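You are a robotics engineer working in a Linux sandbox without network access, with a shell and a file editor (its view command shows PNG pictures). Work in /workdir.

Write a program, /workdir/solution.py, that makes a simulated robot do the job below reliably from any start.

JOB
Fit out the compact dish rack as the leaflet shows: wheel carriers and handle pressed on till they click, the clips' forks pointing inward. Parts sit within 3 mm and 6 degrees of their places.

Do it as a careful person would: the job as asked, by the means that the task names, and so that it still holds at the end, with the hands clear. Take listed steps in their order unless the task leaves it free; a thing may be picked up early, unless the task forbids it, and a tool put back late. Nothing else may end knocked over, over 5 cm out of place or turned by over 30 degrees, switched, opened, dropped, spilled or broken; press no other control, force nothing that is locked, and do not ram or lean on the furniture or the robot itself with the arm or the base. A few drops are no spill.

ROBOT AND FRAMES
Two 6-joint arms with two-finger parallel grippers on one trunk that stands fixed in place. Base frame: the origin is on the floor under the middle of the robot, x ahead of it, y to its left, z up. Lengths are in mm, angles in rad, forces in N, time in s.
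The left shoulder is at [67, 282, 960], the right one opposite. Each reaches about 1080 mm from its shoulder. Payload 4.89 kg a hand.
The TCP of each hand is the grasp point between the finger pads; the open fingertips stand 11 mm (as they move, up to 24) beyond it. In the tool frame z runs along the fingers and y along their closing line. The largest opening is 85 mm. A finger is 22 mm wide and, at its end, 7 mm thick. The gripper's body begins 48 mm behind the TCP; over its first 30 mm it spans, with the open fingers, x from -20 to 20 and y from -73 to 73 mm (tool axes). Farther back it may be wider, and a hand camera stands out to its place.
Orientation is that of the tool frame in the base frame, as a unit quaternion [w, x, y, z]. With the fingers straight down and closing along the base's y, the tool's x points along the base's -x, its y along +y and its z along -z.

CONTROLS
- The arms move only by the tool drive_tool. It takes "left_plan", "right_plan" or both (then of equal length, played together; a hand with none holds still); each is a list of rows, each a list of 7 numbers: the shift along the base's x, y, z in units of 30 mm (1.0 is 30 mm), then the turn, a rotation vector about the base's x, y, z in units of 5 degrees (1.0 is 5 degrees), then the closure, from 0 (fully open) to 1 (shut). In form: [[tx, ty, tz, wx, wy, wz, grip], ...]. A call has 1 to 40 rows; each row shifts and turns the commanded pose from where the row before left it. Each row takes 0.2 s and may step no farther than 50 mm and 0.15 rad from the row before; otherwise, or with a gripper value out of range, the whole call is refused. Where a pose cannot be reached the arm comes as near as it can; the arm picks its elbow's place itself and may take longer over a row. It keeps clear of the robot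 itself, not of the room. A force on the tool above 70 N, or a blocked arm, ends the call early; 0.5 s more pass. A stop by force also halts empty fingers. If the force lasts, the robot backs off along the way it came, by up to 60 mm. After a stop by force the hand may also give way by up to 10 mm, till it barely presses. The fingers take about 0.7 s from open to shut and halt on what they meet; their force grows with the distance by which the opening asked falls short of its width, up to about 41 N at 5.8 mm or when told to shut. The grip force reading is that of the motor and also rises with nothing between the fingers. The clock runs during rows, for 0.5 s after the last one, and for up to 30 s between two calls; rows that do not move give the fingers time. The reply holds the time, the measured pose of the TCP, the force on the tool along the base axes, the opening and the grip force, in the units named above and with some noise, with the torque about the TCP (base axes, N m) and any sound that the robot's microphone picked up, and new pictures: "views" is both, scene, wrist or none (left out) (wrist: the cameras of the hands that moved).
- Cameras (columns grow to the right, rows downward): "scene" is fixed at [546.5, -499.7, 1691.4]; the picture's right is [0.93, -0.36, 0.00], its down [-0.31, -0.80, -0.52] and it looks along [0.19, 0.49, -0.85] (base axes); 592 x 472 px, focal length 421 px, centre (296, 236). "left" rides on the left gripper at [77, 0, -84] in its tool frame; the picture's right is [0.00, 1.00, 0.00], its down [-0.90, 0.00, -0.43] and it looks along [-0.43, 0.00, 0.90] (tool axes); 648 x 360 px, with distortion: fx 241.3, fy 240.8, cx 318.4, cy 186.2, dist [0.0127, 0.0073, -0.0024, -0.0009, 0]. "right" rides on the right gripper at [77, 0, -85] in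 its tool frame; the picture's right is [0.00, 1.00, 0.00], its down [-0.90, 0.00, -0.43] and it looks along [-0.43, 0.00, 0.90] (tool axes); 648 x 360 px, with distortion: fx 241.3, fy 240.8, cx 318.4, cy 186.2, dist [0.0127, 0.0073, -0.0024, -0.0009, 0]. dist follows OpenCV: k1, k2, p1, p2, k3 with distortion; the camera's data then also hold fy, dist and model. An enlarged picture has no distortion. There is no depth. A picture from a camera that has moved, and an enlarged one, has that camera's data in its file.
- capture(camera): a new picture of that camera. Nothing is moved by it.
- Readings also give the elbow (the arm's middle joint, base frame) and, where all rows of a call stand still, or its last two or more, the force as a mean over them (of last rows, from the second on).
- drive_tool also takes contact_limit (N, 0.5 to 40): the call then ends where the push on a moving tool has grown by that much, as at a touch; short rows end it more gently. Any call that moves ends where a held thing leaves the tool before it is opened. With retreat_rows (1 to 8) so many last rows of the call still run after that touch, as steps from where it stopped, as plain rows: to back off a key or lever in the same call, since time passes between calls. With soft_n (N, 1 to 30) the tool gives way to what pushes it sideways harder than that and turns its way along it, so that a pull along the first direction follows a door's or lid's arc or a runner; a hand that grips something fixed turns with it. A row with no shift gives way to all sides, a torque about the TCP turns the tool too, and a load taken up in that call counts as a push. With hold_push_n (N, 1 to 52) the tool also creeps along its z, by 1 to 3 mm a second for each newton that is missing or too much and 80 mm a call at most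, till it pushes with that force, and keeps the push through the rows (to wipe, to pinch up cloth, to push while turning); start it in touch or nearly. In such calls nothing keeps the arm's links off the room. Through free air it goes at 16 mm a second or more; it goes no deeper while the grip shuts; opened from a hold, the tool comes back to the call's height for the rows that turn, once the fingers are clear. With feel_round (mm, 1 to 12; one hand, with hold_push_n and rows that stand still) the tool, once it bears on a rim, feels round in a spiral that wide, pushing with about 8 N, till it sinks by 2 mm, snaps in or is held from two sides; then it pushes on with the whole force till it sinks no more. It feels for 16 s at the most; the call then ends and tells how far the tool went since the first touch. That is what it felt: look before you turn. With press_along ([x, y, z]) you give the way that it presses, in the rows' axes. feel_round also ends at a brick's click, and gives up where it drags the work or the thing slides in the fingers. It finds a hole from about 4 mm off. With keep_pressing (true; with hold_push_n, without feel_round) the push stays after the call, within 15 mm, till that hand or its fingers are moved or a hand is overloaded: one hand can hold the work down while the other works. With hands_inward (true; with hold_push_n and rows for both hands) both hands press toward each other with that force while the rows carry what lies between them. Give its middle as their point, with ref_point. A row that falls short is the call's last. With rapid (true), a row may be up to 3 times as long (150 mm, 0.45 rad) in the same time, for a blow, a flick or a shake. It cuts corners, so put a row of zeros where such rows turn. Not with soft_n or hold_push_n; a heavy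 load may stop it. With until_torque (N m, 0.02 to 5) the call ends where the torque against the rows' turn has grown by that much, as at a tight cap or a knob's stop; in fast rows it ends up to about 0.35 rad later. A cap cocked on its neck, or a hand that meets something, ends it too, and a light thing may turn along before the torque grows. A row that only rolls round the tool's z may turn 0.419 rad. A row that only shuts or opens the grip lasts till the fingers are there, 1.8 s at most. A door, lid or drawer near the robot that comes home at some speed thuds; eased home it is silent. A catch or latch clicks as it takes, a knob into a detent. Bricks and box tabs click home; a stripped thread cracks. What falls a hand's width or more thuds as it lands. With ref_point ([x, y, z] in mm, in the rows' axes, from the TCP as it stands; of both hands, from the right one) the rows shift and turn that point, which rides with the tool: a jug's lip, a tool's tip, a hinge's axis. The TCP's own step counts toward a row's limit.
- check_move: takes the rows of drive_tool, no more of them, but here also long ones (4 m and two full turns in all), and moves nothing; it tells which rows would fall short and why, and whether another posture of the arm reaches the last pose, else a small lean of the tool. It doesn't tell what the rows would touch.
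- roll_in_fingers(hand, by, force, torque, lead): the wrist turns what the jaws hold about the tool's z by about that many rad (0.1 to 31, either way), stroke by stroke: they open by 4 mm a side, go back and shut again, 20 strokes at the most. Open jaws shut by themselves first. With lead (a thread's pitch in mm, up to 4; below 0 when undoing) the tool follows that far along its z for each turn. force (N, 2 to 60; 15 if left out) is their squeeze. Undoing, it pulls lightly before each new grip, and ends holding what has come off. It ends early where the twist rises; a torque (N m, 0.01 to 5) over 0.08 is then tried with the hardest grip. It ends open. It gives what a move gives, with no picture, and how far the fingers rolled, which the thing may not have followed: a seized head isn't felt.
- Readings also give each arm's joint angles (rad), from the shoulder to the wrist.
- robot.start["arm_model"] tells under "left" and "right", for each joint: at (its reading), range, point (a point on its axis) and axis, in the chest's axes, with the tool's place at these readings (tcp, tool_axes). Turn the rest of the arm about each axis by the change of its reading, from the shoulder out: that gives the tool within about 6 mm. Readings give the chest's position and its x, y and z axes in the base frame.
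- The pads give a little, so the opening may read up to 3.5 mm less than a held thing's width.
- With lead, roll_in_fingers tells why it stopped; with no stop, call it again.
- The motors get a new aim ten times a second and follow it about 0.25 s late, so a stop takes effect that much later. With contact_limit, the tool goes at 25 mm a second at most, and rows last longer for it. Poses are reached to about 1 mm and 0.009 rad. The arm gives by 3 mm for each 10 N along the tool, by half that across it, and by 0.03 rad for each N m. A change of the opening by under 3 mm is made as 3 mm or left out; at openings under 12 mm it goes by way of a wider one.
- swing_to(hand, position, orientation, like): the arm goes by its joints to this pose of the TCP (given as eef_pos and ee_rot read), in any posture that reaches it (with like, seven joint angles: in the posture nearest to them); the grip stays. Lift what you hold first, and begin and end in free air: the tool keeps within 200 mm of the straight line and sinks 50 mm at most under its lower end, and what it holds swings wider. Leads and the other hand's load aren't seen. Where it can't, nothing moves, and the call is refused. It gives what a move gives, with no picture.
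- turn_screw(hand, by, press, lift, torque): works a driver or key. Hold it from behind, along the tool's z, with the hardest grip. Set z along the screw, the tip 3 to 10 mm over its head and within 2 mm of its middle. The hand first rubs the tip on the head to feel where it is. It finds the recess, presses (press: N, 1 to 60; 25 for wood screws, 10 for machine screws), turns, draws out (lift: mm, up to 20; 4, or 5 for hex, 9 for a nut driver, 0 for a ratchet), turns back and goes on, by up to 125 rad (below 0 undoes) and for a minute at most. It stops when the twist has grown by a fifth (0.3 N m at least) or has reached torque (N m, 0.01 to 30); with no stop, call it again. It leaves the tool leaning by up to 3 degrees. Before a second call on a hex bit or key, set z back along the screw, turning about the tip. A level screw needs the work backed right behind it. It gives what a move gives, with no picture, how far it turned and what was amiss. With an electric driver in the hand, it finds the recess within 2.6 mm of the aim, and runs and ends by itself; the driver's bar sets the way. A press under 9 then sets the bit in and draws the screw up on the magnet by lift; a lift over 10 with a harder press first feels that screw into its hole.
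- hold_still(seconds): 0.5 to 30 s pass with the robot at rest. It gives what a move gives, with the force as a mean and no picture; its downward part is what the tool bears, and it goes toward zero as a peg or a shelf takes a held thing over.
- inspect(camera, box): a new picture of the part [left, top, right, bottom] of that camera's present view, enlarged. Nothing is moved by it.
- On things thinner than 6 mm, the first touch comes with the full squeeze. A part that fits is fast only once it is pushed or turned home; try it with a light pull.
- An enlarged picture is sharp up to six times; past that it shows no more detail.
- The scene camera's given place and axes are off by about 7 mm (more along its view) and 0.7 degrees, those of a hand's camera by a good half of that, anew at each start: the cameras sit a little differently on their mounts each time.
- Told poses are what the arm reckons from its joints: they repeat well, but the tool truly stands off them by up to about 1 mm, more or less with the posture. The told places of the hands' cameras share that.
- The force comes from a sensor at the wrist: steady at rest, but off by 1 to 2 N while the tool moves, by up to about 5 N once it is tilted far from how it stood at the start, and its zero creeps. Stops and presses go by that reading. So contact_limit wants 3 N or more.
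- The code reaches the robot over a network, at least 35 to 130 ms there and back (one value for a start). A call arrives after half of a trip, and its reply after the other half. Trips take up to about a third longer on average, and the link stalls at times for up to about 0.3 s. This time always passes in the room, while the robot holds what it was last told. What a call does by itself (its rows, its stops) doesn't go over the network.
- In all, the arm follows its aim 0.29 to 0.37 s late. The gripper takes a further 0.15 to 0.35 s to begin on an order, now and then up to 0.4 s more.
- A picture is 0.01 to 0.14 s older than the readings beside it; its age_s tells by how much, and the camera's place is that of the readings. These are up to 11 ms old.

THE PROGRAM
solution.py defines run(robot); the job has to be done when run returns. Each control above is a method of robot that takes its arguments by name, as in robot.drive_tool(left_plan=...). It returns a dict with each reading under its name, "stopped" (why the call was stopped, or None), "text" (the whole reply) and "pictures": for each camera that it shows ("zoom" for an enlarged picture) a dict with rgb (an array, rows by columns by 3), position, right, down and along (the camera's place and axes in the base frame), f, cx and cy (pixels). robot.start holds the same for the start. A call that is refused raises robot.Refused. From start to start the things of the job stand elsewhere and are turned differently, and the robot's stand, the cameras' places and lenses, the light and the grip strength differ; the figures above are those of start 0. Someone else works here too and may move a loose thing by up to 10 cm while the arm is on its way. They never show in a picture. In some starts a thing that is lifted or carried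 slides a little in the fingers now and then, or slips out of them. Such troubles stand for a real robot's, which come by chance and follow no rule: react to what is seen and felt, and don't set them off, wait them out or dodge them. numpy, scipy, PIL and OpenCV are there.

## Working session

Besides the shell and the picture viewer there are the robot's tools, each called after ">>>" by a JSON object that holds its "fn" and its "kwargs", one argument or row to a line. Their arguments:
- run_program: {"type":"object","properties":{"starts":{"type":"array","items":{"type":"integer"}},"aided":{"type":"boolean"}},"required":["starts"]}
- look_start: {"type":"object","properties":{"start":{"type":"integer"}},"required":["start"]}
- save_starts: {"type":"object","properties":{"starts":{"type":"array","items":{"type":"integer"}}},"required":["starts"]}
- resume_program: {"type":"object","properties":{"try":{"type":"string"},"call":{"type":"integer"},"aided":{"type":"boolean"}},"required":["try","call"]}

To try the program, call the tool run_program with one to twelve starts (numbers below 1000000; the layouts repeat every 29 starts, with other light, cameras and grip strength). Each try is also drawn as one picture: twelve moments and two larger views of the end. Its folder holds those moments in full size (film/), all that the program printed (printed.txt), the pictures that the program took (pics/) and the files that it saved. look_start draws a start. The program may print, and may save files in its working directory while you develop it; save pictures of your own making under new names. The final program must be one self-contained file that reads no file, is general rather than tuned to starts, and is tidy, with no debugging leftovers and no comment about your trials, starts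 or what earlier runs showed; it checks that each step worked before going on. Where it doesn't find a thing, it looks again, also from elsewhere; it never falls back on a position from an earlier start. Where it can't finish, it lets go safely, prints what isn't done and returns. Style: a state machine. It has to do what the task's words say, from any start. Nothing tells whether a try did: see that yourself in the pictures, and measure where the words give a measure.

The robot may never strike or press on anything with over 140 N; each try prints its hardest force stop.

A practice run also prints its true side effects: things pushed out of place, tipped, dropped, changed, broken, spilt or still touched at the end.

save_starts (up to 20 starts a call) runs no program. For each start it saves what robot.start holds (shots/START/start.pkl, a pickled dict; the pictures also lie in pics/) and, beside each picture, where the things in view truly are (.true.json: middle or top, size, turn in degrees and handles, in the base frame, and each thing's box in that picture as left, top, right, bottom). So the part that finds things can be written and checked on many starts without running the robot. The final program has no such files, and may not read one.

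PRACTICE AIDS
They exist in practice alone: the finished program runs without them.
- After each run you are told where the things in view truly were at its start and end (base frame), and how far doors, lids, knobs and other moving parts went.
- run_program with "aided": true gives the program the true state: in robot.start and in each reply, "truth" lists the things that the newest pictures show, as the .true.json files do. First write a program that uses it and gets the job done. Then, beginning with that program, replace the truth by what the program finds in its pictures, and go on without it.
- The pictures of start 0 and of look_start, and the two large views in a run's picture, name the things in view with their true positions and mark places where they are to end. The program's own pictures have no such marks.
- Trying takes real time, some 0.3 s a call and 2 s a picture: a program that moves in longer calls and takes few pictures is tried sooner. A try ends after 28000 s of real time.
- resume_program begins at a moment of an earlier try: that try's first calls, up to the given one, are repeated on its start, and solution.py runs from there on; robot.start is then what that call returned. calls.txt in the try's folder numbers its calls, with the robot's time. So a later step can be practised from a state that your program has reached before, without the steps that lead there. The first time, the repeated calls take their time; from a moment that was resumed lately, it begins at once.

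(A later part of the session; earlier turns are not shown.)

```bash
cd /workdir && cat src/i_job.py
```

```text
# ---------------------------------------------------------------- the job

# Where the hands look from: ahead, outward, height, yaw outward and tilt forward.
OUTLOOKS = ((680, 370, 1090, 0, 0), (930, 420, 1090, -90, 15), (880, 100, 1075, 0, 12),
            (690, 60, 1060, 0, 0), (770, 60, 1040, 80, 0))
OUTLOOK_CHANGES = ((0, 0, 0, 0, 0), (-40, 50, 10, -25, 5), (-15, -30, 0, 25, 5))
WIDE_BOX, FINGER_BOX = (81, 0, 567, 270), (130, 144, 518, 360)
# Where a part is let down in turn: along the pads and across them.
PROBES = ((0, 0), (1.7, 0), (-1.7, 0), (0, 1.3), (0, -1.3), (3.4, 0), (-3.4, 0))
HARDEST_PRESS, HOLDER_DEPTH = 52.0, 21.0
MOST_TRIES, MOST_SETBACKS, MOST_MISHAPS, MOST_MOVES = 4, 3, 16, 80


class Job:
    """Each state is a method that returns the next state. A Mishap leads to recover.

    move is the pick and place under way; held is the pose of its part in the tool frame while the hand has it.
    """

    def __init__(self, robot):
        self.robot, self.scene = robot, Scene()
        self.arms = [Arm(robot, side) for side in ("left", "right")]
        self.move = self.held = self.seen_goal = None
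        self.surveys = self.vain_surveys = self.mishaps = self.moves = self.tries = self.setbacks = 0
        self.idle, self.checked, self.unsure = 0.0, False, False

    def run(self):
        state = self.survey
        while state:
            log("==", state.__name__)  #DEV
            try:
                state = state()
            except (Mishap, self.robot.Refused) as mishap:
                print("Trouble:", mishap)
                trouble(self, mishap)  #DEV
                self.mishaps += 1
                if state == self.finish:
                    break
                state = self.recover if self.mishaps < MOST_MISHAPS + 6 else self.finish
        self.report()

    # ---- moving about

    def travel(self, arm, goal):
        """Takes the hand to the goal with what it holds, after the other hand has made way."""
        for other in self.arms:
            if other is not arm and gap(other.pose, other.parked)[0] > 20:
                self.drive(other, other.parked)
        self.drive(arm, goal)

    def drive(self, arm, goal):
        holding = self.held is not None and arm is self.move.arm
        width = round(arm.width)
        points = hand_points(width, width)
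        if holding:
            points = np.concatenate([points, apply(self.held, self.move.part.kind.points)])
        arm.aim = arm.pose
        wary = {"contact_limit": 10} if holding and self.scene.lost else {}
        stopped = arm.follow(route(arm, Obstacles(self.scene, self.move.part if holding else None), goal, points), **wary)
        if holding and not self.grips():
            self.move.part.pose = arm.pose @ self.held
            raise Mishap("the %s slipped out" % self.move.part.kind.name)
        if stopped or gap(arm.pose, goal)[0] > 5 or gap(arm.pose, goal)[1] > 4:
            raise Mishap("the %s hand didn't get where it should" % arm.side)

    def hover_over(self, tool):
        """A pose above the move's tool pose, and the widest opening that has room there."""
        arm, obstacles = self.move.arm, Obstacles(self.scene, self.move.part)
        for opening, rise in itertools.product((FULL_OPENING, 60.0), (HOVER, HOVER + 25, HOVER + 50)):
            if np.isfinite(hand_costs(arm, obstacles, shifted(tool, (rise - 12) * Z)[None], hand_points(opening, opening), 12)):
                return shifted(tool, rise * Z), opening
        return shifted(tool, HOVER * Z), self.move.grasp.opening

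    def lift(self, height=HOVER):
        arm = self.move.arm
        arm.aim = arm.pose
        rises = [shifted(arm.pose, share * height * Z) for share in (1, 0.75, 0.5, 0.25)]
        if arm.follow([rises[np.argmax(arm.joints_for(rises)[0][:, 2] > 0.1)]], step=20):
            raise Mishap("the %s hand was stopped as it rose" % arm.side)

    def grips(self):
        width = self.move.grasp.width
        return max(width - 5, 0.4 * width) < self.move.arm.width < width + 4

    def lower(self, tool, engage, inside, touch):
        """Lets the held part down onto a seat, probing around it more widely with each try.

        Returns whether the part got in, which is when the hand comes nearer to the tool pose than inside.
        """
        arm, height = self.move.arm, engage + 4
        for offset in (1 + self.tries / 2) * np.array(PROBES) @ unit(tool[:3, :2].T * (1, 1, 0)):
            arm.settle(shifted(tool, offset + height * Z))
            arm.follow([shifted(tool, offset - 2 * Z)], contact_limit=touch)
            log_arm(arm, "probe" if offset.any() else "in", tool)  #DEV
            if arm.height_over(tool) < inside or not self.grips():
                return self.grips()
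            height = max(height, arm.height_over(tool) + 3)
            arm.follow([shifted(arm.aim, (height - arm.height_over(tool)) * Z)])
        return False

    def press(self, tool):
        """Pushes the part on in small steps, firmly if it has to click, and eases off again. Returns whether it is home."""
        arm, kind = self.move.arm, self.move.part.kind
        for _ in range(16):
            home = "snap" in arm.heard if kind.clicks else arm.height_over(tool) < 0.5
            if home or arm.force[2] - self.idle > (HARDEST_PRESS if kind.clicks else 8) or arm.height_over(tool) < -6:
                break
            if arm.follow([shifted(arm.aim, -2.5 * Z)], rest=2):
                break
            log_arm(arm, "pressed", tool)  #DEV
        if arm.force[2] - self.idle > 4:
            arm.follow([arm.pose], step=4)
            log_arm(arm, "eased", tool)  #DEV
        return "snap" in arm.heard if kind.clicks else arm.height_over(tool) < 8

    # ---- looking

    def sweep(self, arm):
        """Pictures of the table from one hand, and at first one of its fingers."""
        views, outward = [], -arm.inward
        arm.set_opening(FULL_OPENING)
        for x, y, z, yaw, tilt in np.add(OUTLOOKS, OUTLOOK_CHANGES[self.surveys % len(OUTLOOK_CHANGES)]):
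            self.travel(arm, arm.drawn_back(frame(turn(Y, -tilt) @ turn(Z, yaw * outward) @ DOWN, (x, 20 + y * outward, z))))
            views.append(arm.snap(WIDE_BOX))
            if len(views) == 1 and self.scene.rack is None:
                arm.finger_view = arm.snap(FINGER_BOX)
        return views

    def calibrate(self, sweeps):
        """Finds the rack, and by it and the fingers how each camera sits on its hand."""
        for arm, views in sweeps.items():
            calibrate(views, arm.finger_view)
        rough = self.scene.find_rack(Survey(sum(sweeps.values(), []), self.scene.table))
        if rough is None:
            raise Mishap("the rack isn't to be seen")
        racks = []
        for arm, views in sweeps.items():
            rack = fit_pose(views, Body(RACK, rough), [], RACK_SPREAD, 8)[0]
            for _ in range(3):
                rack, fit = calibrate(views, arm.finger_view, rack)
            log("calibrated", arm.side, rack[:3, 3], fit.support, (inverse(arm.told_mount) @ views[0].mount)[:3, 3])  #DEV
            arm.mount = views[0].mount
            racks.append(rack)
        rack = np.mean(racks, axis=0)
        self.scene.rack = frame(turn(Z, np.degrees(np.arctan2(rack[1, 0], rack[0, 0]))), rack[:3, 3])
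        self.scene.table = rack[2, 3]

    def look_at(self, pose, margin=25.0):
        """A picture of the move's part at this pose, and the other things around there."""
        part = self.move.part
        return self.move.arm.look_at(apply(pose, part.kind.corners), margin), self.scene.bodies(part, near=pose[:3, 3])

    def measure_hold(self):
        """Finds how the part sits in the fingers."""
        kind, tool = self.move.part.kind, self.move.arm.pose
        view, scenery = self.look_at(tool @ self.held)
        pose, fit = fit_held(view, kind, tool @ self.held, scenery)
        show(view, Body(kind.solids, tool @ self.held), pose, fit, scenery)  #DEV
        if fit.support > 0.4:
            self.held = inverse(tool) @ pose
        if self.move.seat is not None and (fit.support < 0.3 or gap(inverse(self.held), self.move.grasp.tool)[0] > 20):
            raise Mishap("the %s has slid too far in the fingers" % kind.name)

    def measure_seat(self):
        """Finds where the move's goal is as this hand sees it."""
        kind, goal = self.move.part.kind, self.move.goal
        host = self.scene.host_of(kind)
        view, scenery = self.look_at(goal, 45.0)
        scenery = [body for body in scenery if body.solids is not host.solids] + [Body(kind.solids, view.tool @ self.held)]
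        pose, fit = fit_pose([view], host, scenery, NEAR_SPREAD, 4)
        show(view, host, pose, fit, scenery)  #DEV
        if fit.support < 0.42:
            raise Mishap("the seat of the %s isn't where it should be" % kind.name)
        self.seen_goal = pose @ inverse(host.pose) @ goal

    # ---- states

    def survey(self):
        """Looks over the table with both hands, from other places each time until a part has been fitted."""
        try:
            sweeps = {arm: self.sweep(arm) for arm in self.arms}
        finally:
            self.surveys += 1
        if self.scene.rack is None:
            self.calibrate(sweeps)
        for views in sweeps.values():
            self.scene.align(views)
        self.scene.take_stock(Survey(sum(sweeps.values(), []), self.scene.table))
        log_stock(self.scene)  #DEV
        self.checked, self.unsure = True, False
        return self.choose

    def choose(self):
        """Plans the next move for the leaflet's first unfinished step. A part that fell into the rack goes first."""
        self.move = None
        kind = next((kind for kind in LEAFLET_ORDER if self.scene.empty_seats(kind)), None)
        if self.unsure or (kind is None and not self.checked):
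            return self.survey
        if kind is None:
            return self.finish
        if self.mishaps >= MOST_MISHAPS or self.moves >= MOST_MOVES:
            return self.finish
        if self.scene.lost and self.vain_surveys < len(OUTLOOK_CHANGES) - 1:
            self.vain_surveys += 1
            return self.survey
        parts = self.scene.loose(kind)
        choices = [part for part in parts if self.scene.in_rack(part)], parts
        self.move = next(filter(None, (next_move(self.scene, self.arms, choice) for choice in choices if choice)), None)
        if self.move is None:
            drags = filter(None, (next_drag(self.scene, self.arms, part) for part in parts))
            self.move = min(drags, key=lambda move: move.cost, default=None)
        if self.move is None:
            self.vain_surveys += 1
            return self.survey if self.vain_surveys <= len(OUTLOOK_CHANGES) else self.finish
        self.moves, self.tries, self.setbacks, self.checked = self.moves + 1, 0, 0, False
        log_move(self.move)  #DEV
        return self.approach

    def approach(self):
        """Measures the part from just above it."""
        _, part, arm, grasp, _, _ = self.move
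        expected = part.pose
        hover, opening = self.hover_over(expected @ grasp.tool)
        arm.set_opening(opening)
        self.travel(arm, hover)
        view, scenery = self.look_at(expected)
        fit = self.scene.locate([view], part, scenery)
        show(view, Body(part.kind.solids, expected), part.pose, fit, scenery)  #DEV
        if fit.support < 0.45:
            raise Mishap("the %s isn't where it was seen" % part.kind.name)
        if max(gap(part.pose, expected)) > 4:
            return self.choose
        return self.grasp if grasp.width else self.drag

    def grasp(self):
        """Takes the part. Where the fingertips come close to the table, they find its top by touch."""
        _, part, arm, grasp, _, _ = self.move
        tool = part.pose @ grasp.tool
        clearance = apply(tool, hand_points(grasp.width, grasp.opening))[:, 2].min() - self.scene.table
        arm.set_opening(grasp.opening)
        arm.settle(shifted(tool, arm.height_over(tool) * Z))
        arm.follow([tool], contact_limit=6)
        log_arm(arm, "down", tool)  #DEV
        if arm.height_over(tool) > 3.5:
            raise Mishap("the fingers met something above the " + part.kind.name)
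        if clearance < 4 and not part.propped:
            arm.follow([shifted(tool, -(clearance + 5) * Z)], step=1.2, contact_limit=3)
            log_arm(arm, "table", tool)  #DEV
            arm.follow([shifted(arm.aim, (0.7 + fingertip(grasp.width) - fingertip(grasp.opening)) * Z)])
        arm.set_opening(0)
        log_arm(arm, "shut", tool)  #DEV
        if not self.grips():
            raise Mishap("the fingers missed the " + part.kind.name)
        self.held = inverse(arm.pose) @ part.pose
        self.lift()
        return self.carry

    def drag(self):
        """Slides a part under the shut fingertips to where it can be grasped."""
        _, part, arm, grasp, goal, _ = self.move
        tool = part.pose @ grasp.tool
        arm.set_opening(0)
        arm.settle(shifted(tool, arm.height_over(tool) * Z))
        arm.follow([shifted(tool, -4 * Z)], contact_limit=4)
        log_arm(arm, "touch", tool)  #DEV
        if abs(arm.height_over(tool)) > 3.5:
            raise Mishap("the fingertips didn't find the top of the " + part.kind.name)
        shift = (goal[:3, 3] - part.pose[:3, 3]) * (1, 1, 0)
        arm.follow([shifted(arm.aim, shift)], step=8, hold_push_n=5, press_along=[0, 0, -1])
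        log_arm(arm, "dragged", shifted(tool, shift))  #DEV
        self.lift()
        self.move, self.surveys = None, 0
        return self.survey

    def carry(self):
        """Takes the part to just above its goal and checks how it sits in the fingers."""
        _, part, arm, _, goal, seat = self.move
        kind, before = part.kind, self.held
        height = kind.engage + GAP if seat is not None else HOLDER_DEPTH + GAP
        self.travel(arm, shifted(goal, height * Z) @ inverse(self.held))
        self.measure_hold()
        if kind.offset(self.held, before) > 10 and self.tries < MOST_TRIES - 1:
            self.tries += 1
            return self.carry
        return self.set_down if seat is None else self.insert

    def set_down(self):
        """Puts the part on the table, or back into what it stood in."""
        _, part, arm, _, goal, _ = self.move
        tool = goal @ inverse(self.held)
        if part.propped and goal is part.pose:
            if not self.lower(tool, HOLDER_DEPTH, HOLDER_DEPTH / 2, 4):
                raise Mishap("the %s doesn't go back where it was" % part.kind.name)
            return self.release
        arm.settle(shifted(tool, arm.height_over(tool) * Z))
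        arm.follow([shifted(tool, -6 * Z)], contact_limit=4)
        log_arm(arm, "set", tool)  #DEV
        if arm.height_over(tool) > 7:
            rows, columns = cells_of(apply(goal, part.kind.points))
            self.scene.strangers[:, rows, columns] = arm.height_over(tool)
            raise Mishap("something is in the way of setting down the " + part.kind.name)
        part.pose, part.propped = part.kind.settled(arm.pose @ self.held, self.scene.table), False
        return self.release

    def insert(self):
        """Puts the part onto its seat and presses it home."""
        _, part, arm, _, goal, seat = self.move
        kind, self.idle = part.kind, arm.force[2]
        self.measure_seat()
        tool = self.seen_goal @ inverse(self.held)
        arm.heard.clear()
        if self.lower(tool, kind.engage, kind.engage - 6 if kind.clicks else kind.engage / 2, kind.touch):
            part.pose, part.propped, part.seat = goal, False, seat
            return self.release if self.press(tool) else self.push
        self.tries += 1
        if self.tries >= MOST_TRIES:
            raise Mishap("the %s doesn't go onto its seat" % kind.name)
        return self.carry

    def push(self):
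        """Pushes a part that sticks on its seat home with the shut fingertips. Pulling it off would lift the rack."""
        _, part, arm, grasp, _, _ = self.move
        self.held = None
        arm.set_opening(grasp.opening)
        self.lift()
        arm.set_opening(0)
        tool = fingertips_on(apply(self.seen_goal, part.kind.corners[:, 2].max() * Z), arm.pose[:3, :3])
        arm.settle(shifted(tool, arm.height_over(tool) * Z))
        arm.follow([tool], contact_limit=part.kind.touch)
        log_arm(arm, "pushed", tool)  #DEV
        part.stuck = not self.press(tool)
        self.lift()
        return self.verify

    def release(self):
        _, _, arm, grasp, _, seat = self.move
        self.held = None
        arm.set_opening(grasp.opening)
        self.lift()
        return self.choose if seat is None else self.verify

    def verify(self):
        """Looks whether the part sits on its seat. In doubt, a survey decides."""
        _, part, arm, _, _, _ = self.move
        if np.isfinite(hand_costs(arm, Obstacles(self.scene), arm.pose[None], hand_points(FULL_OPENING, FULL_OPENING), 0)):
            arm.set_opening(FULL_OPENING)
        view, scenery = self.look_at(self.seen_goal)
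        pose, fit = fit_pose([view], Body(part.kind.solids, self.seen_goal), scenery, FITTED_SPREAD, 8, 3)
        show(view, Body(part.kind.solids, self.seen_goal), pose, fit, scenery)  #DEV
        self.move, self.surveys, self.vain_surveys = None, 0, 0
        if fit.support < 0.55 or part.kind.offset(pose, self.seen_goal) > OFF_SEAT:
            raise Mishap("the %s doesn't seem to sit right" % part.kind.name)
        return self.choose

    def recover(self):
        """Sets down what the hand still holds; otherwise looks at everything anew. The pose that failed is shunned."""
        if self.move is None:
            return self.survey
        _, part, arm, grasp, goal, _ = self.move
        self.setbacks, self.unsure = self.setbacks + 1, True
        if self.held is None:
            arm.snags.append(part.pose @ grasp.tool)
        elif self.grips() and self.setbacks <= MOST_SETBACKS:
            arm.snags.append(goal @ grasp.tool)
            as_held = self.move._replace(grasp=grasp._replace(tool=inverse(self.held)))
            self.move, self.tries = way_out(self.scene, self.arms, as_held), 0
            self.lift(GAP)
            return self.carry
        self.let_go()
        try:
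            self.lift()
        finally:
            self.move = None
        return self.survey

    def let_go(self):
        """Opens the hand, after lowering what it holds until that rests on something."""
        _, part, arm, grasp, _, _ = self.move
        if self.held is not None and self.grips():
            drop = apply(arm.pose @ self.held, part.kind.corners)[:, 2].min() - self.scene.table
            arm.aim = arm.pose
            arm.follow([shifted(arm.pose, -(drop + 3) * Z)], contact_limit=4)
            part.pose, part.propped = arm.pose @ self.held, True
        self.held = None
        arm.set_opening(max(grasp.opening, arm.opening))

    def finish(self):
        if self.move is not None:
            self.let_go()
        for arm in self.arms:
            self.drive(arm, arm.parked)

    def report(self):
        undone = ["%d x %s" % (len(self.scene.empty_seats(kind)), kind.name) for kind in LEAFLET_ORDER if self.scene.empty_seats(kind)]
        undone += ["a %s that isn't pressed home" % part.kind.name for part in self.scene.parts if part.stuck]
        print("Not done: " + ", ".join(undone) if undone else "The rack is fitted out.")


def run(robot):
    Job(robot).run()
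```

```bash
cd /workdir && cat src/a_geometry.py src/c_u_kinds.py src/f_arm.py
```

```text
"""Fits out the compact dish rack in the leaflet's order.

Each hand camera is calibrated on the rack and on its own fingers. Parts are found by
their colours, then measured by fitting models of their outlines to the pictures. A part
that one grasp can't take to its place is set down on the table and taken anew.
Lengths are in mm, forces in N; poses are 4 x 4 matrices.
"""
import functools
import itertools
from collections import namedtuple

import cv2
import numpy as np
from scipy import ndimage
from scipy.spatial import ConvexHull
from scipy.spatial.transform import Rotation

# ---------------------------------------------------------------- geometry

X, Y, Z = np.eye(3)


def turn(axis, degrees):
    return Rotation.from_rotvec(np.radians(degrees) * np.asarray(axis, float)).as_matrix()


def frame(rotation=None, position=(0, 0, 0)):
    T = np.eye(4)
    if rotation is not None:
        T[:3, :3] = rotation
    T[:3, 3] = position
    return T


def inverse(T):
    return frame(T[:3, :3].T, -T[:3, :3].T @ T[:3, 3])


def apply(T, points):
    return np.asarray(points, float) @ T[:3, :3].T + T[:3, 3]


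def apply_each(poses, points):
    return points @ np.swapaxes(poses[:, :3, :3], 1, 2) + poses[:, None, :3, 3]


def shifted(T, shift):
    moved = np.array(T, float)
    moved[..., :3, 3] += shift
    return moved


def twist(six, centre=np.zeros(3)):
    """A shift (mm) and a turn (rad) about centre, as one transform."""
    R = Rotation.from_rotvec(six[3:]).as_matrix()
    return frame(R, six[:3] + centre - R @ centre)


def rotation_between(A, B):
    return Rotation.from_matrix(B[:3, :3] @ A[:3, :3].T).as_rotvec()


def gap(A, B):
    """How far two poses lie apart, in mm and in degrees."""
    return np.linalg.norm(A[:3, 3] - B[:3, 3]), np.degrees(np.linalg.norm(rotation_between(A, B)))


def unit(v):
    return v / np.maximum(np.linalg.norm(v, axis=-1, keepdims=True), 1e-9)


def ramp(value, zero, one):
    return np.clip((value - zero) / (one - zero), 0.0, 1.0)


def spread_out(points, count):
    """So many of the points, as far from each other as may be."""
    chosen, distance = [0], np.full(len(points), np.inf)
    for _ in range(min(count, len(points)) - 1):
        distance = np.minimum(distance, np.linalg.norm(points - points[chosen[-1]], axis=1))
        chosen.append(distance.argmax())
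    return points[chosen]


class Solid:
    """A convex piece: the hull of its corners, grown by a radius. Only traced ones give edges."""

    def __init__(self, corners, tint, radius=0.0, traced=True):
        self.corners, self.tint = np.asarray(corners, float), tint
        self.radius, self.traced = radius, traced
        points = self.corners
        if len(points) == 2:
            along = unit(points[1] - points[0])
            side = unit(np.cross(along, (0.3, 0.5, 0.81)))
            ring = [turn(along, a) @ side * 0.01 for a in range(0, 360, 45)]
            points = (points[:, None] + ring).reshape(-1, 3)
        planes = ConvexHull(points).equations
        planes = planes[np.unique(planes.round(4) + 0.0, axis=0, return_index=True)[1]]
        self.planes = planes - (0, 0, 0, radius)


Body = namedtuple("Body", "solids pose")


def about(half, middle=0.0):
    return middle - half, middle + half


def box(x, y, z, tint, radius=0.0, traced=True):
    spans = [(min(s) + radius, max(s) - radius) for s in (x, y, z)]
    return Solid(list(itertools.product(*spans)), tint, radius, traced)


def rod(start, end, radius, tint):
    return Solid([start, end], tint, radius)


def corners_of(solids):
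    return np.concatenate([s.corners + sign * s.radius * axis
                           for s in solids for sign in (-1, 1) for axis in (X, Y, Z)])


def middle_of(body):
    corners = apply(body.pose, corners_of(body.solids))
    return (corners.min(axis=0) + corners.max(axis=0)) / 2


def depth_inside(solids, points):
    """How deep points lie in the solids; negative outside."""
    return np.max([-(points @ s.planes[:, :3].T + s.planes[:, 3]).max(axis=-1) for s in solids], axis=0)


def first_hit(body, origins, ways):
    """Distance along each ray to the first solid of body, and that solid's index."""
    local = inverse(body.pose)
    origins, ways = np.atleast_2d(apply(local, origins)), np.atleast_2d(ways) @ local[:3, :3].T
    count = len(origins + ways)
    nearest, which = np.full(count, np.inf), np.full(count, -1)
    for index, solid in enumerate(body.solids if count else ()):
        slope = solid.planes[:, :3] @ ways.T
        slope[np.abs(slope) < 1e-9] = 1e-9
        reach = -(solid.planes[:, :3] @ origins.T + solid.planes[:, 3:]) / slope
        enter = np.where(slope < 0, reach, 0).max(axis=0)
        hit = (enter < np.where(slope > 0, reach, np.inf).min(axis=0)) & (enter < nearest)
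        nearest[hit], which[hit] = enter[hit], index
    return nearest, which


# ---------------------------------------------------------------- kinds of parts and ways to grasp them

HALF_TURN, QUARTER_TURN = frame(turn(Z, 180)), turn(Z, 90)
UPRIGHT, ON_SIDE, UPSIDE_DOWN = np.eye(3), turn(Y, 90), turn(Y, 180)
STEEPEST_GRASP = 62.0

# Two opposite faces: their middle, the axis and width between them, how far the fingertips
# may go past the middle, and how much wider the fingers open on each side. A toll makes a
# site a second choice; side is where the camera should be to see the part well.
Site = namedtuple("Site", "middle axis width depth play toll side", defaults=(0, (0, 0, 0)))
Grasp = namedtuple("Grasp", "tool width opening cost fits")


class Kind:
    """A kind of part.

    seats: its places, in the frame of the rack or of the host that it goes into.
    engage: how far it slides onto its seat; touch: the force that tells that it is held up on the way.
    lean: how far the hand may lean while it puts the part on.
    """

    def __init__(self, name, solids, rests, sites, spare_sites, seats, engage, touch, lean, host=None, clicks=False, symmetric=True):
        self.name, self.solids, self.sites, self.seats, self.host = name, solids, sites, seats, host
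        self.spare_sites, self.engage, self.touch, self.lean, self.clicks = spare_sites, engage, touch, lean, clicks
        self.corners = corners_of(solids)
        self.twins = [np.eye(4), HALF_TURN] if symmetric else [np.eye(4)]
        self.looks = [frame(R, -(self.corners @ R.T)[:, 2].min() * Z) for R in rests]
        self.rests = self.looks + [r @ twin for twin in self.twins[1:] for r in self.looks if abs(r[2, 2]) < 0.9]
        self.points = self.shell(0, 160)

    def shell(self, distance, count):
        """So many points that lie this far outside the part."""
        low, high = self.corners.min(axis=0) - distance, self.corners.max(axis=0) + distance
        axes = [np.linspace(a, b, int((b - a) / 2.5) + 2) for a, b in zip(low, high)]
        grid = np.stack(np.meshgrid(*axes), axis=-1).reshape(-1, 3)
        return spread_out(grid[np.abs(depth_inside(self.solids, grid) + distance) < 1.3], count)

    def rest_of(self, pose):
        return int(np.argmax([rest[2, :3] @ pose[2, :3] for rest in self.rests]))

    def offset(self, pose, other):
        """The farthest that any point of the part lies apart between two poses."""
        return np.linalg.norm(apply(pose, self.points) - apply(other, self.points), axis=1).max()

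    def steady_rests(self):
        """The rest poses, by number, that have a wide enough foot."""
        placed = [apply(rest, self.corners) for rest in self.rests]
        return [(index, self.rests[index]) for index, p in enumerate(placed) if np.ptp(p[p[:, 2] < 0.8, :2], axis=0).min() > 10]

    def settled(self, pose, height):
        """The nearest pose in which the part rests level at this height."""
        rest = self.rests[self.rest_of(pose)]
        R = pose[:3, :3] @ rest[:3, :3].T
        yaw = np.degrees(np.arctan2(R[1, 0] - R[0, 1], R[0, 0] + R[1, 1]))
        return frame(turn(Z, yaw), np.r_[pose[:2, 3], height]) @ rest

    def grasps(self):
        return self.grasps_on(self.sites, 15, range(len(self.rests)), 2.0)

    @functools.lru_cache(maxsize=None)
    def spare_grasps(self, rest):
        """Many more grasps for one rest pose, to get a part out of a tight place."""
        return self.grasps_on(self.sites + self.spare_sites, 5, [rest], 1.0)

    def grasps_on(self, sites, step, rests, clearance):
        """For every site and direction, the firmest grasp for each set of these rest poses that it suits."""
        best = {}
        for (number, site), angle in itertools.product(enumerate(sites), range(0, 360, step)):
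            along = turn(site.axis, angle) @ np.cross(site.axis, Y if site.axis[0] else X)
            R = np.column_stack([np.cross(site.axis, along), site.axis, along])
            possible = tuple(bool(index in rests and abs(rest[2, :3] @ site.axis) < 0.05
                                  and -rest[2, :3] @ along > np.cos(np.radians(STEEPEST_GRASP)))
                             for index, rest in enumerate(self.rests))
            for sunk, aside in itertools.product(np.arange(site.depth, -3, -1.5), (0, -2, 2, -5, 5)) if any(possible) else ():
                tool = frame(R, site.middle + (sunk - fingertip(site.width)) * along + aside * R[:, 0])
                grasp = self.grasp_at(site, tool, possible, clearance)
                if grasp:
                    key = number, angle, grasp.fits
                    best[key] = min(best.get(key, grasp), grasp, key=lambda g: g.cost)
                    if grasp.fits == possible:
                        break
        return [grasp._replace(tool=tool, cost=grasp.cost + sites[number].toll + 4 * (tool[:3, 0] @ sites[number].side < 0))
                for (number, _, _), grasp in best.items() for tool in (grasp.tool, grasp.tool @ HALF_TURN)]

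    def grasp_at(self, site, tool, possible, clearance):
        """The grasp with this tool pose, if it is firm and can come down onto the part in some rest pose."""
        opening = site.width + 2 * site.play
        hand = apply(tool, hand_points(site.width, opening))
        possible = [ok and apply(rest, hand)[:, 2].min() > clearance for ok, rest in zip(possible, self.rests)]
        pad = np.mgrid[-10:11:2.0, site.width / 2 - 0.9:site.width / 2:1, -36:0:2.0].reshape(3, -1).T + (fingertip(site.width) + 1) * Z
        area = any(possible) and 4 * min((depth_inside(self.solids, apply(tool, pad * (1, s, 1))) > 0).sum() for s in BOTH)
        near = hand[np.all(np.abs(hand - site.middle) < 105, axis=1)]
        fits = tuple(bool(ok and area >= 20 and np.isinf(
            first_hit(Body(self.solids, np.eye(4)), near - 1.2 * rest[2, :3], rest[2, :3])[0]).all())
            for ok, rest in zip(possible, self.rests))
        return Grasp(tool, site.width, opening, 150 / area, fits) if any(fits) else None


CARRIER = Kind("wheel carrier", carrier_shape(), [UPRIGHT, ON_SIDE, UPSIDE_DOWN],
               [Site((0, 0, 39), Y, 36, 7.5, 5), Site((0, 0, 34), X, 19.8, 6, 5), Site((0, 0, 31), Z, 30, 7.5, 5)],
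               [Site((0, 34.7 * s, 16), turn(X, a) @ Z, 32, 7.5, 4) for s in BOTH for a in range(-45, 46, 15)]
               + [Site((0, 32 * s, 19), X, 19.6, 7.5, 4) for s in BOTH],
               [frame(QUARTER_TURN, (64 * s, 180 * t, 15.7)) for t in BOTH for s in BOTH], 16, 14, 16, clicks=True)
TINE_ROW = Kind("tine row", tine_shape(), [UPRIGHT, turn(Y, 96.8)],
                [Site((0, 0, 50), X, 12, 10.5, 5), Site((0, 0, 58), Y, 32, 4, 2.4, toll=3)],
                [Site((0, 0, 34), Z, 60, 4.5, 5)] + [Site((0, 85 * s, 7), X, 24, 6, 5) for s in BOTH],
                [frame(QUARTER_TURN, (0, y, 27.8)) for y in PEG_ROWS], 12, 5, 31)
BASKET = Kind("basket", basket_shape(), [UPRIGHT, ON_SIDE],
              [Site((27.5 * s, 23 * t, 62), X, 3, 12, 6, side=t * Y) for s in BOTH for t in BOTH]
              + [Site((0, 93.5 * t, 62), Y, 3, 12, 5, toll=4) for t in BOTH],
              [Site((27.5 * s, 70 * t, 62), X, 3, 12, 5) for s in BOTH for t in BOTH] + [Site((0, 0, 37.5), Z, 75, 0, 4)],
              [frame(QUARTER_TURN, (0, -109.4, 27.8))], 12.2, 6, 31)
DIVIDER = Kind("divider", divider_shape(), [UPRIGHT, turn(Y, 88.8)],
               [Site((0, 0, 83), X, 6, 7.5, 6), Site((0, 0, 83), Y, 32, 7.5, 5)], [],
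               [frame(QUARTER_TURN, (0, y, 4.5)) for y in GROOVES], 71, 5, 46, host=BASKET)
CLIP = Kind("clip", clip_shape(), [UPRIGHT, ON_SIDE, turn(Y, -90), UPSIDE_DOWN, turn(X, 90)],
            [Site((0, 0, 10), X, 20, 7.5, 5), Site((0, 0, 11), Y, 20, 4.5, 5)],
            [Site((0, y, 3), X, 20, 3, 5) for y in (22, 36)] + [Site((0, 0, 9), Z, 18, 7.5, 5)],
            [frame(QUARTER_TURN, (118, y, 103.7)) for y in POSTS], 16, 8, 31, symmetric=False)
HANDLE = Kind("handle", handle_shape(), [UPRIGHT, ON_SIDE, UPSIDE_DOWN, turn(X, 90)],
              [Site((0, 0, 15), X, 18, 9, 5), Site((0, 0, 14), Z, 28, 7.5, 5)],
              [Site((0, 38 * s, 14), axis, width, 7.5, 4) for s in BOTH for axis, width in ((X, 18), (Z, 28))],
              [frame(None, (-118, 0, 101.7))], 16, 12, 31, clicks=True)
LEAFLET_ORDER = (CARRIER, TINE_ROW, BASKET, DIVIDER, CLIP, HANDLE)


# ---------------------------------------------------------------- arms

UPPER_ARM, FOREARM, WRIST_OFFSET, WRIST_AHEAD, WRIST_TO_TCP = 425.0, 392.1, 134.0, 100.0, 242.0
FULL_OPENING = 85.0
CAMERA_AXES = np.array([[0, 1, 0], [-0.9026, 0, -0.4305], [-0.4305, 0, 0.9026]]).T
DOWN = np.diag([-1.0, 1.0, -1.0])
FRAME_SIZE = np.array([648.0, 360.0])


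class Mishap(Exception):
    """A step didn't work out."""


class Arm:
    """One arm with its gripper and camera.

    Joints are given as: azimuth, shoulder, elbow, wrist pitch, wrist lean and roll.
    """

    def __init__(self, robot, side):
        self.robot, self.side, self.reply = robot, side, robot.start
        self.inward = -1.0 if side == "left" else 1.0
        self.base = np.add(robot.start["chest position"], robot.start["arm_model"][side]["point"][0])
        self.aim = self.pose
        self.parked = frame(turn(Z, -25 * self.inward) @ DOWN, (430, -560 * self.inward, 1080))
        self.opening, self.snags, self.heard = FULL_OPENING, [], set()
        picture = robot.start["pictures"][side]
        self.lens = picture["f"], np.array([picture["cx"], picture["cy"]])
        self.told_mount = frame(Rotation.from_matrix(CAMERA_AXES).as_matrix(),
                                apply(inverse(self.pose), picture["position"]))
        self.mount, self.finger_view = self.told_mount, None

    @property
    def pose(self):
        w, x, y, z = self.reply[self.side + "_ee_rot"]
        return frame(Rotation.from_quat([x, y, z, w]).as_matrix(), self.reply[self.side + "_eef_pos"])

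    @property
    def width(self):
        return float(self.reply[self.side + "_width"])

    @property
    def force(self):
        return np.array(self.reply[self.side + "_wrist_force"], float)

    def height_over(self, tool):
        return self.pose[2, 3] - tool[2, 3]

    def joints_for(self, poses):
        """Joint angles for tool poses in the arm's usual posture, and whether they are within reach."""
        poses = np.asarray(poses)
        tool_x, tool_z = poses[..., :3, 0], poses[..., :3, 2]
        wrist = poses[..., :3, 3] - WRIST_TO_TCP * tool_z - self.base
        radius = np.maximum(np.hypot(wrist[..., 0], wrist[..., 1]), WRIST_OFFSET)
        azimuth = np.arctan2(wrist[..., 1], wrist[..., 0]) - self.inward * np.arcsin(WRIST_OFFSET / radius)
        ahead = np.stack([np.cos(azimuth), np.sin(azimuth), 0 * azimuth], axis=-1)
        left = np.cross(Z, ahead)
        link = unit(np.cross(tool_z, left))
        inner = wrist - WRIST_AHEAD * link
        out, up = (inner * ahead).sum(-1), inner[..., 2]
        cosine = (out ** 2 + up ** 2 - UPPER_ARM ** 2 - FOREARM ** 2) / (2 * UPPER_ARM * FOREARM)
        elbow = np.arccos(np.clip(cosine, -1, 1))
        shoulder = np.arctan2(out, up) - np.arctan2(FOREARM * np.sin(elbow), UPPER_ARM + FOREARM * np.cos(elbow))
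        pitch = np.arctan2(link[..., 2], (link * ahead).sum(-1))
        lean = np.arcsin(np.clip((tool_z * left).sum(-1), -1, 1))
        roll = np.arctan2((np.cross(link, tool_x) * tool_z).sum(-1), -(link * tool_x).sum(-1))
        within = (elbow > 0.16) & (elbow < 2.6) & (np.abs(roll) < 2.98) & (np.abs(lean) < 1.15) & (np.abs(pitch) < 1.3)
        meets_forearm = (-self.inward * lean > 0.92) & (pitch > -0.05)
        return np.stack([azimuth, shoulder, elbow, pitch, lean, roll], axis=-1), within & ~meets_forearm

    def drawn_back(self, pose):
        """The pose, brought as much nearer as the arm needs to reach it."""
        back = unit((self.base - pose[:3, 3]) * (1, 1, 0))
        tries = np.array([shifted(pose, distance * back) for distance in range(0, 120, 4)])
        return tries[np.argmax(self.joints_for(tries)[0][:, 2] > 0.16)]

    def links(self, joints):
        """Tool poses for joint angles, with the elbow, the forearm's end and the two wrist centres."""
        azimuth, shoulder, elbow, pitch, lean, roll = np.moveaxis(np.asarray(joints, float)[..., None], -2, 0)
        ahead = np.cos(azimuth) * X + np.sin(azimuth) * Y
        left = np.cross(Z, ahead)
        bend = self.base + UPPER_ARM * (np.sin(shoulder) * ahead + np.cos(shoulder) * Z)
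        end = bend + FOREARM * (np.sin(shoulder + elbow) * ahead + np.cos(shoulder + elbow) * Z)
        inner = end + self.inward * WRIST_OFFSET * left
        link = np.cos(pitch) * ahead + np.sin(pitch) * Z
        outer = inner + WRIST_AHEAD * link
        tool_z = np.cos(lean) * np.cross(left, link) + np.sin(lean) * left
        tool_x = -np.cos(roll) * link + np.sin(roll) * np.cross(tool_z, link)
        poses = np.zeros(tool_z.shape[:-1] + (4, 4))
        poses[..., :3, :] = np.stack([tool_x, np.cross(tool_z, tool_x), tool_z, outer + WRIST_TO_TCP * tool_z], axis=-1)
        poses[..., 3, 3] = 1
        return poses, (bend, end, inner, outer)

    def follow(self, poses, step=40.0, rest=1, **options):
        """Drives through poses in rows of at most step mm. Returns why it stopped early, or None."""
        rows, last = [], self.aim
        for pose in poses:
            shift, rotation = pose[:3, 3] - last[:3, 3], rotation_between(last, pose)
            count = int(max(1, np.ceil(np.linalg.norm(shift) / step), np.ceil(np.linalg.norm(rotation) / 0.14)))
            rows += [[*(shift / 30 / count), *(np.degrees(rotation) / 5 / count)]] * count
            last = pose
        rows += [[0.0] * 6] * rest
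        closure = 1 - self.opening / FULL_OPENING
        for first in range(0, len(rows), 40):
            plan = [[float(v) for v in (*row, closure)] for row in rows[first:first + 40]]
            self.reply = self.robot.drive_tool(**{self.side + "_plan": plan}, **options)
            self.heard.update(str(self.reply.get("heard", "")).replace(",", " ").split())
            if self.reply["stopped"]:
                self.aim = self.pose
                return str(self.reply["stopped"])
        self.aim = last
        return None

    def settle(self, pose):
        """Goes to a pose nearby, and corrects by what the joints read."""
        for _ in range(3):
            shift, angle = gap(self.pose, pose)
            if shift > 0.6 or angle > 0.35:
                self.aim = self.pose
                self.follow([pose], step=15)
        self.aim = pose

    def set_opening(self, opening):
        if opening != self.opening:
            self.opening = float(opening)
            self.follow([], rest=3)

    def snap(self, box):
        reply = self.robot.inspect(camera=self.side, box=[int(round(v)) for v in box])
        return View(reply["pictures"]["zoom"], self.told_mount, self.mount, self.width)

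    def look_at(self, points, margin):
        """An enlarged picture that holds the points with so many mm around them."""
        focal, centre = self.lens
        q = apply(inverse(self.pose @ self.mount), points)
        depth = np.maximum(q[:, 2:], 30)
        low = np.clip(focal * (q[:, :2] - margin) / depth + centre, 0, FRAME_SIZE).min(axis=0)
        high = np.clip(focal * (q[:, :2] + margin) / depth + centre, 0, FRAME_SIZE).max(axis=0)
        size = FRAME_SIZE * np.clip(((high - low) / FRAME_SIZE).max(), 1 / 6, 1)
        low = np.clip((low + high - size) / 2, 0, FRAME_SIZE - size)
        return self.snap([*low, *(low + size)])
```

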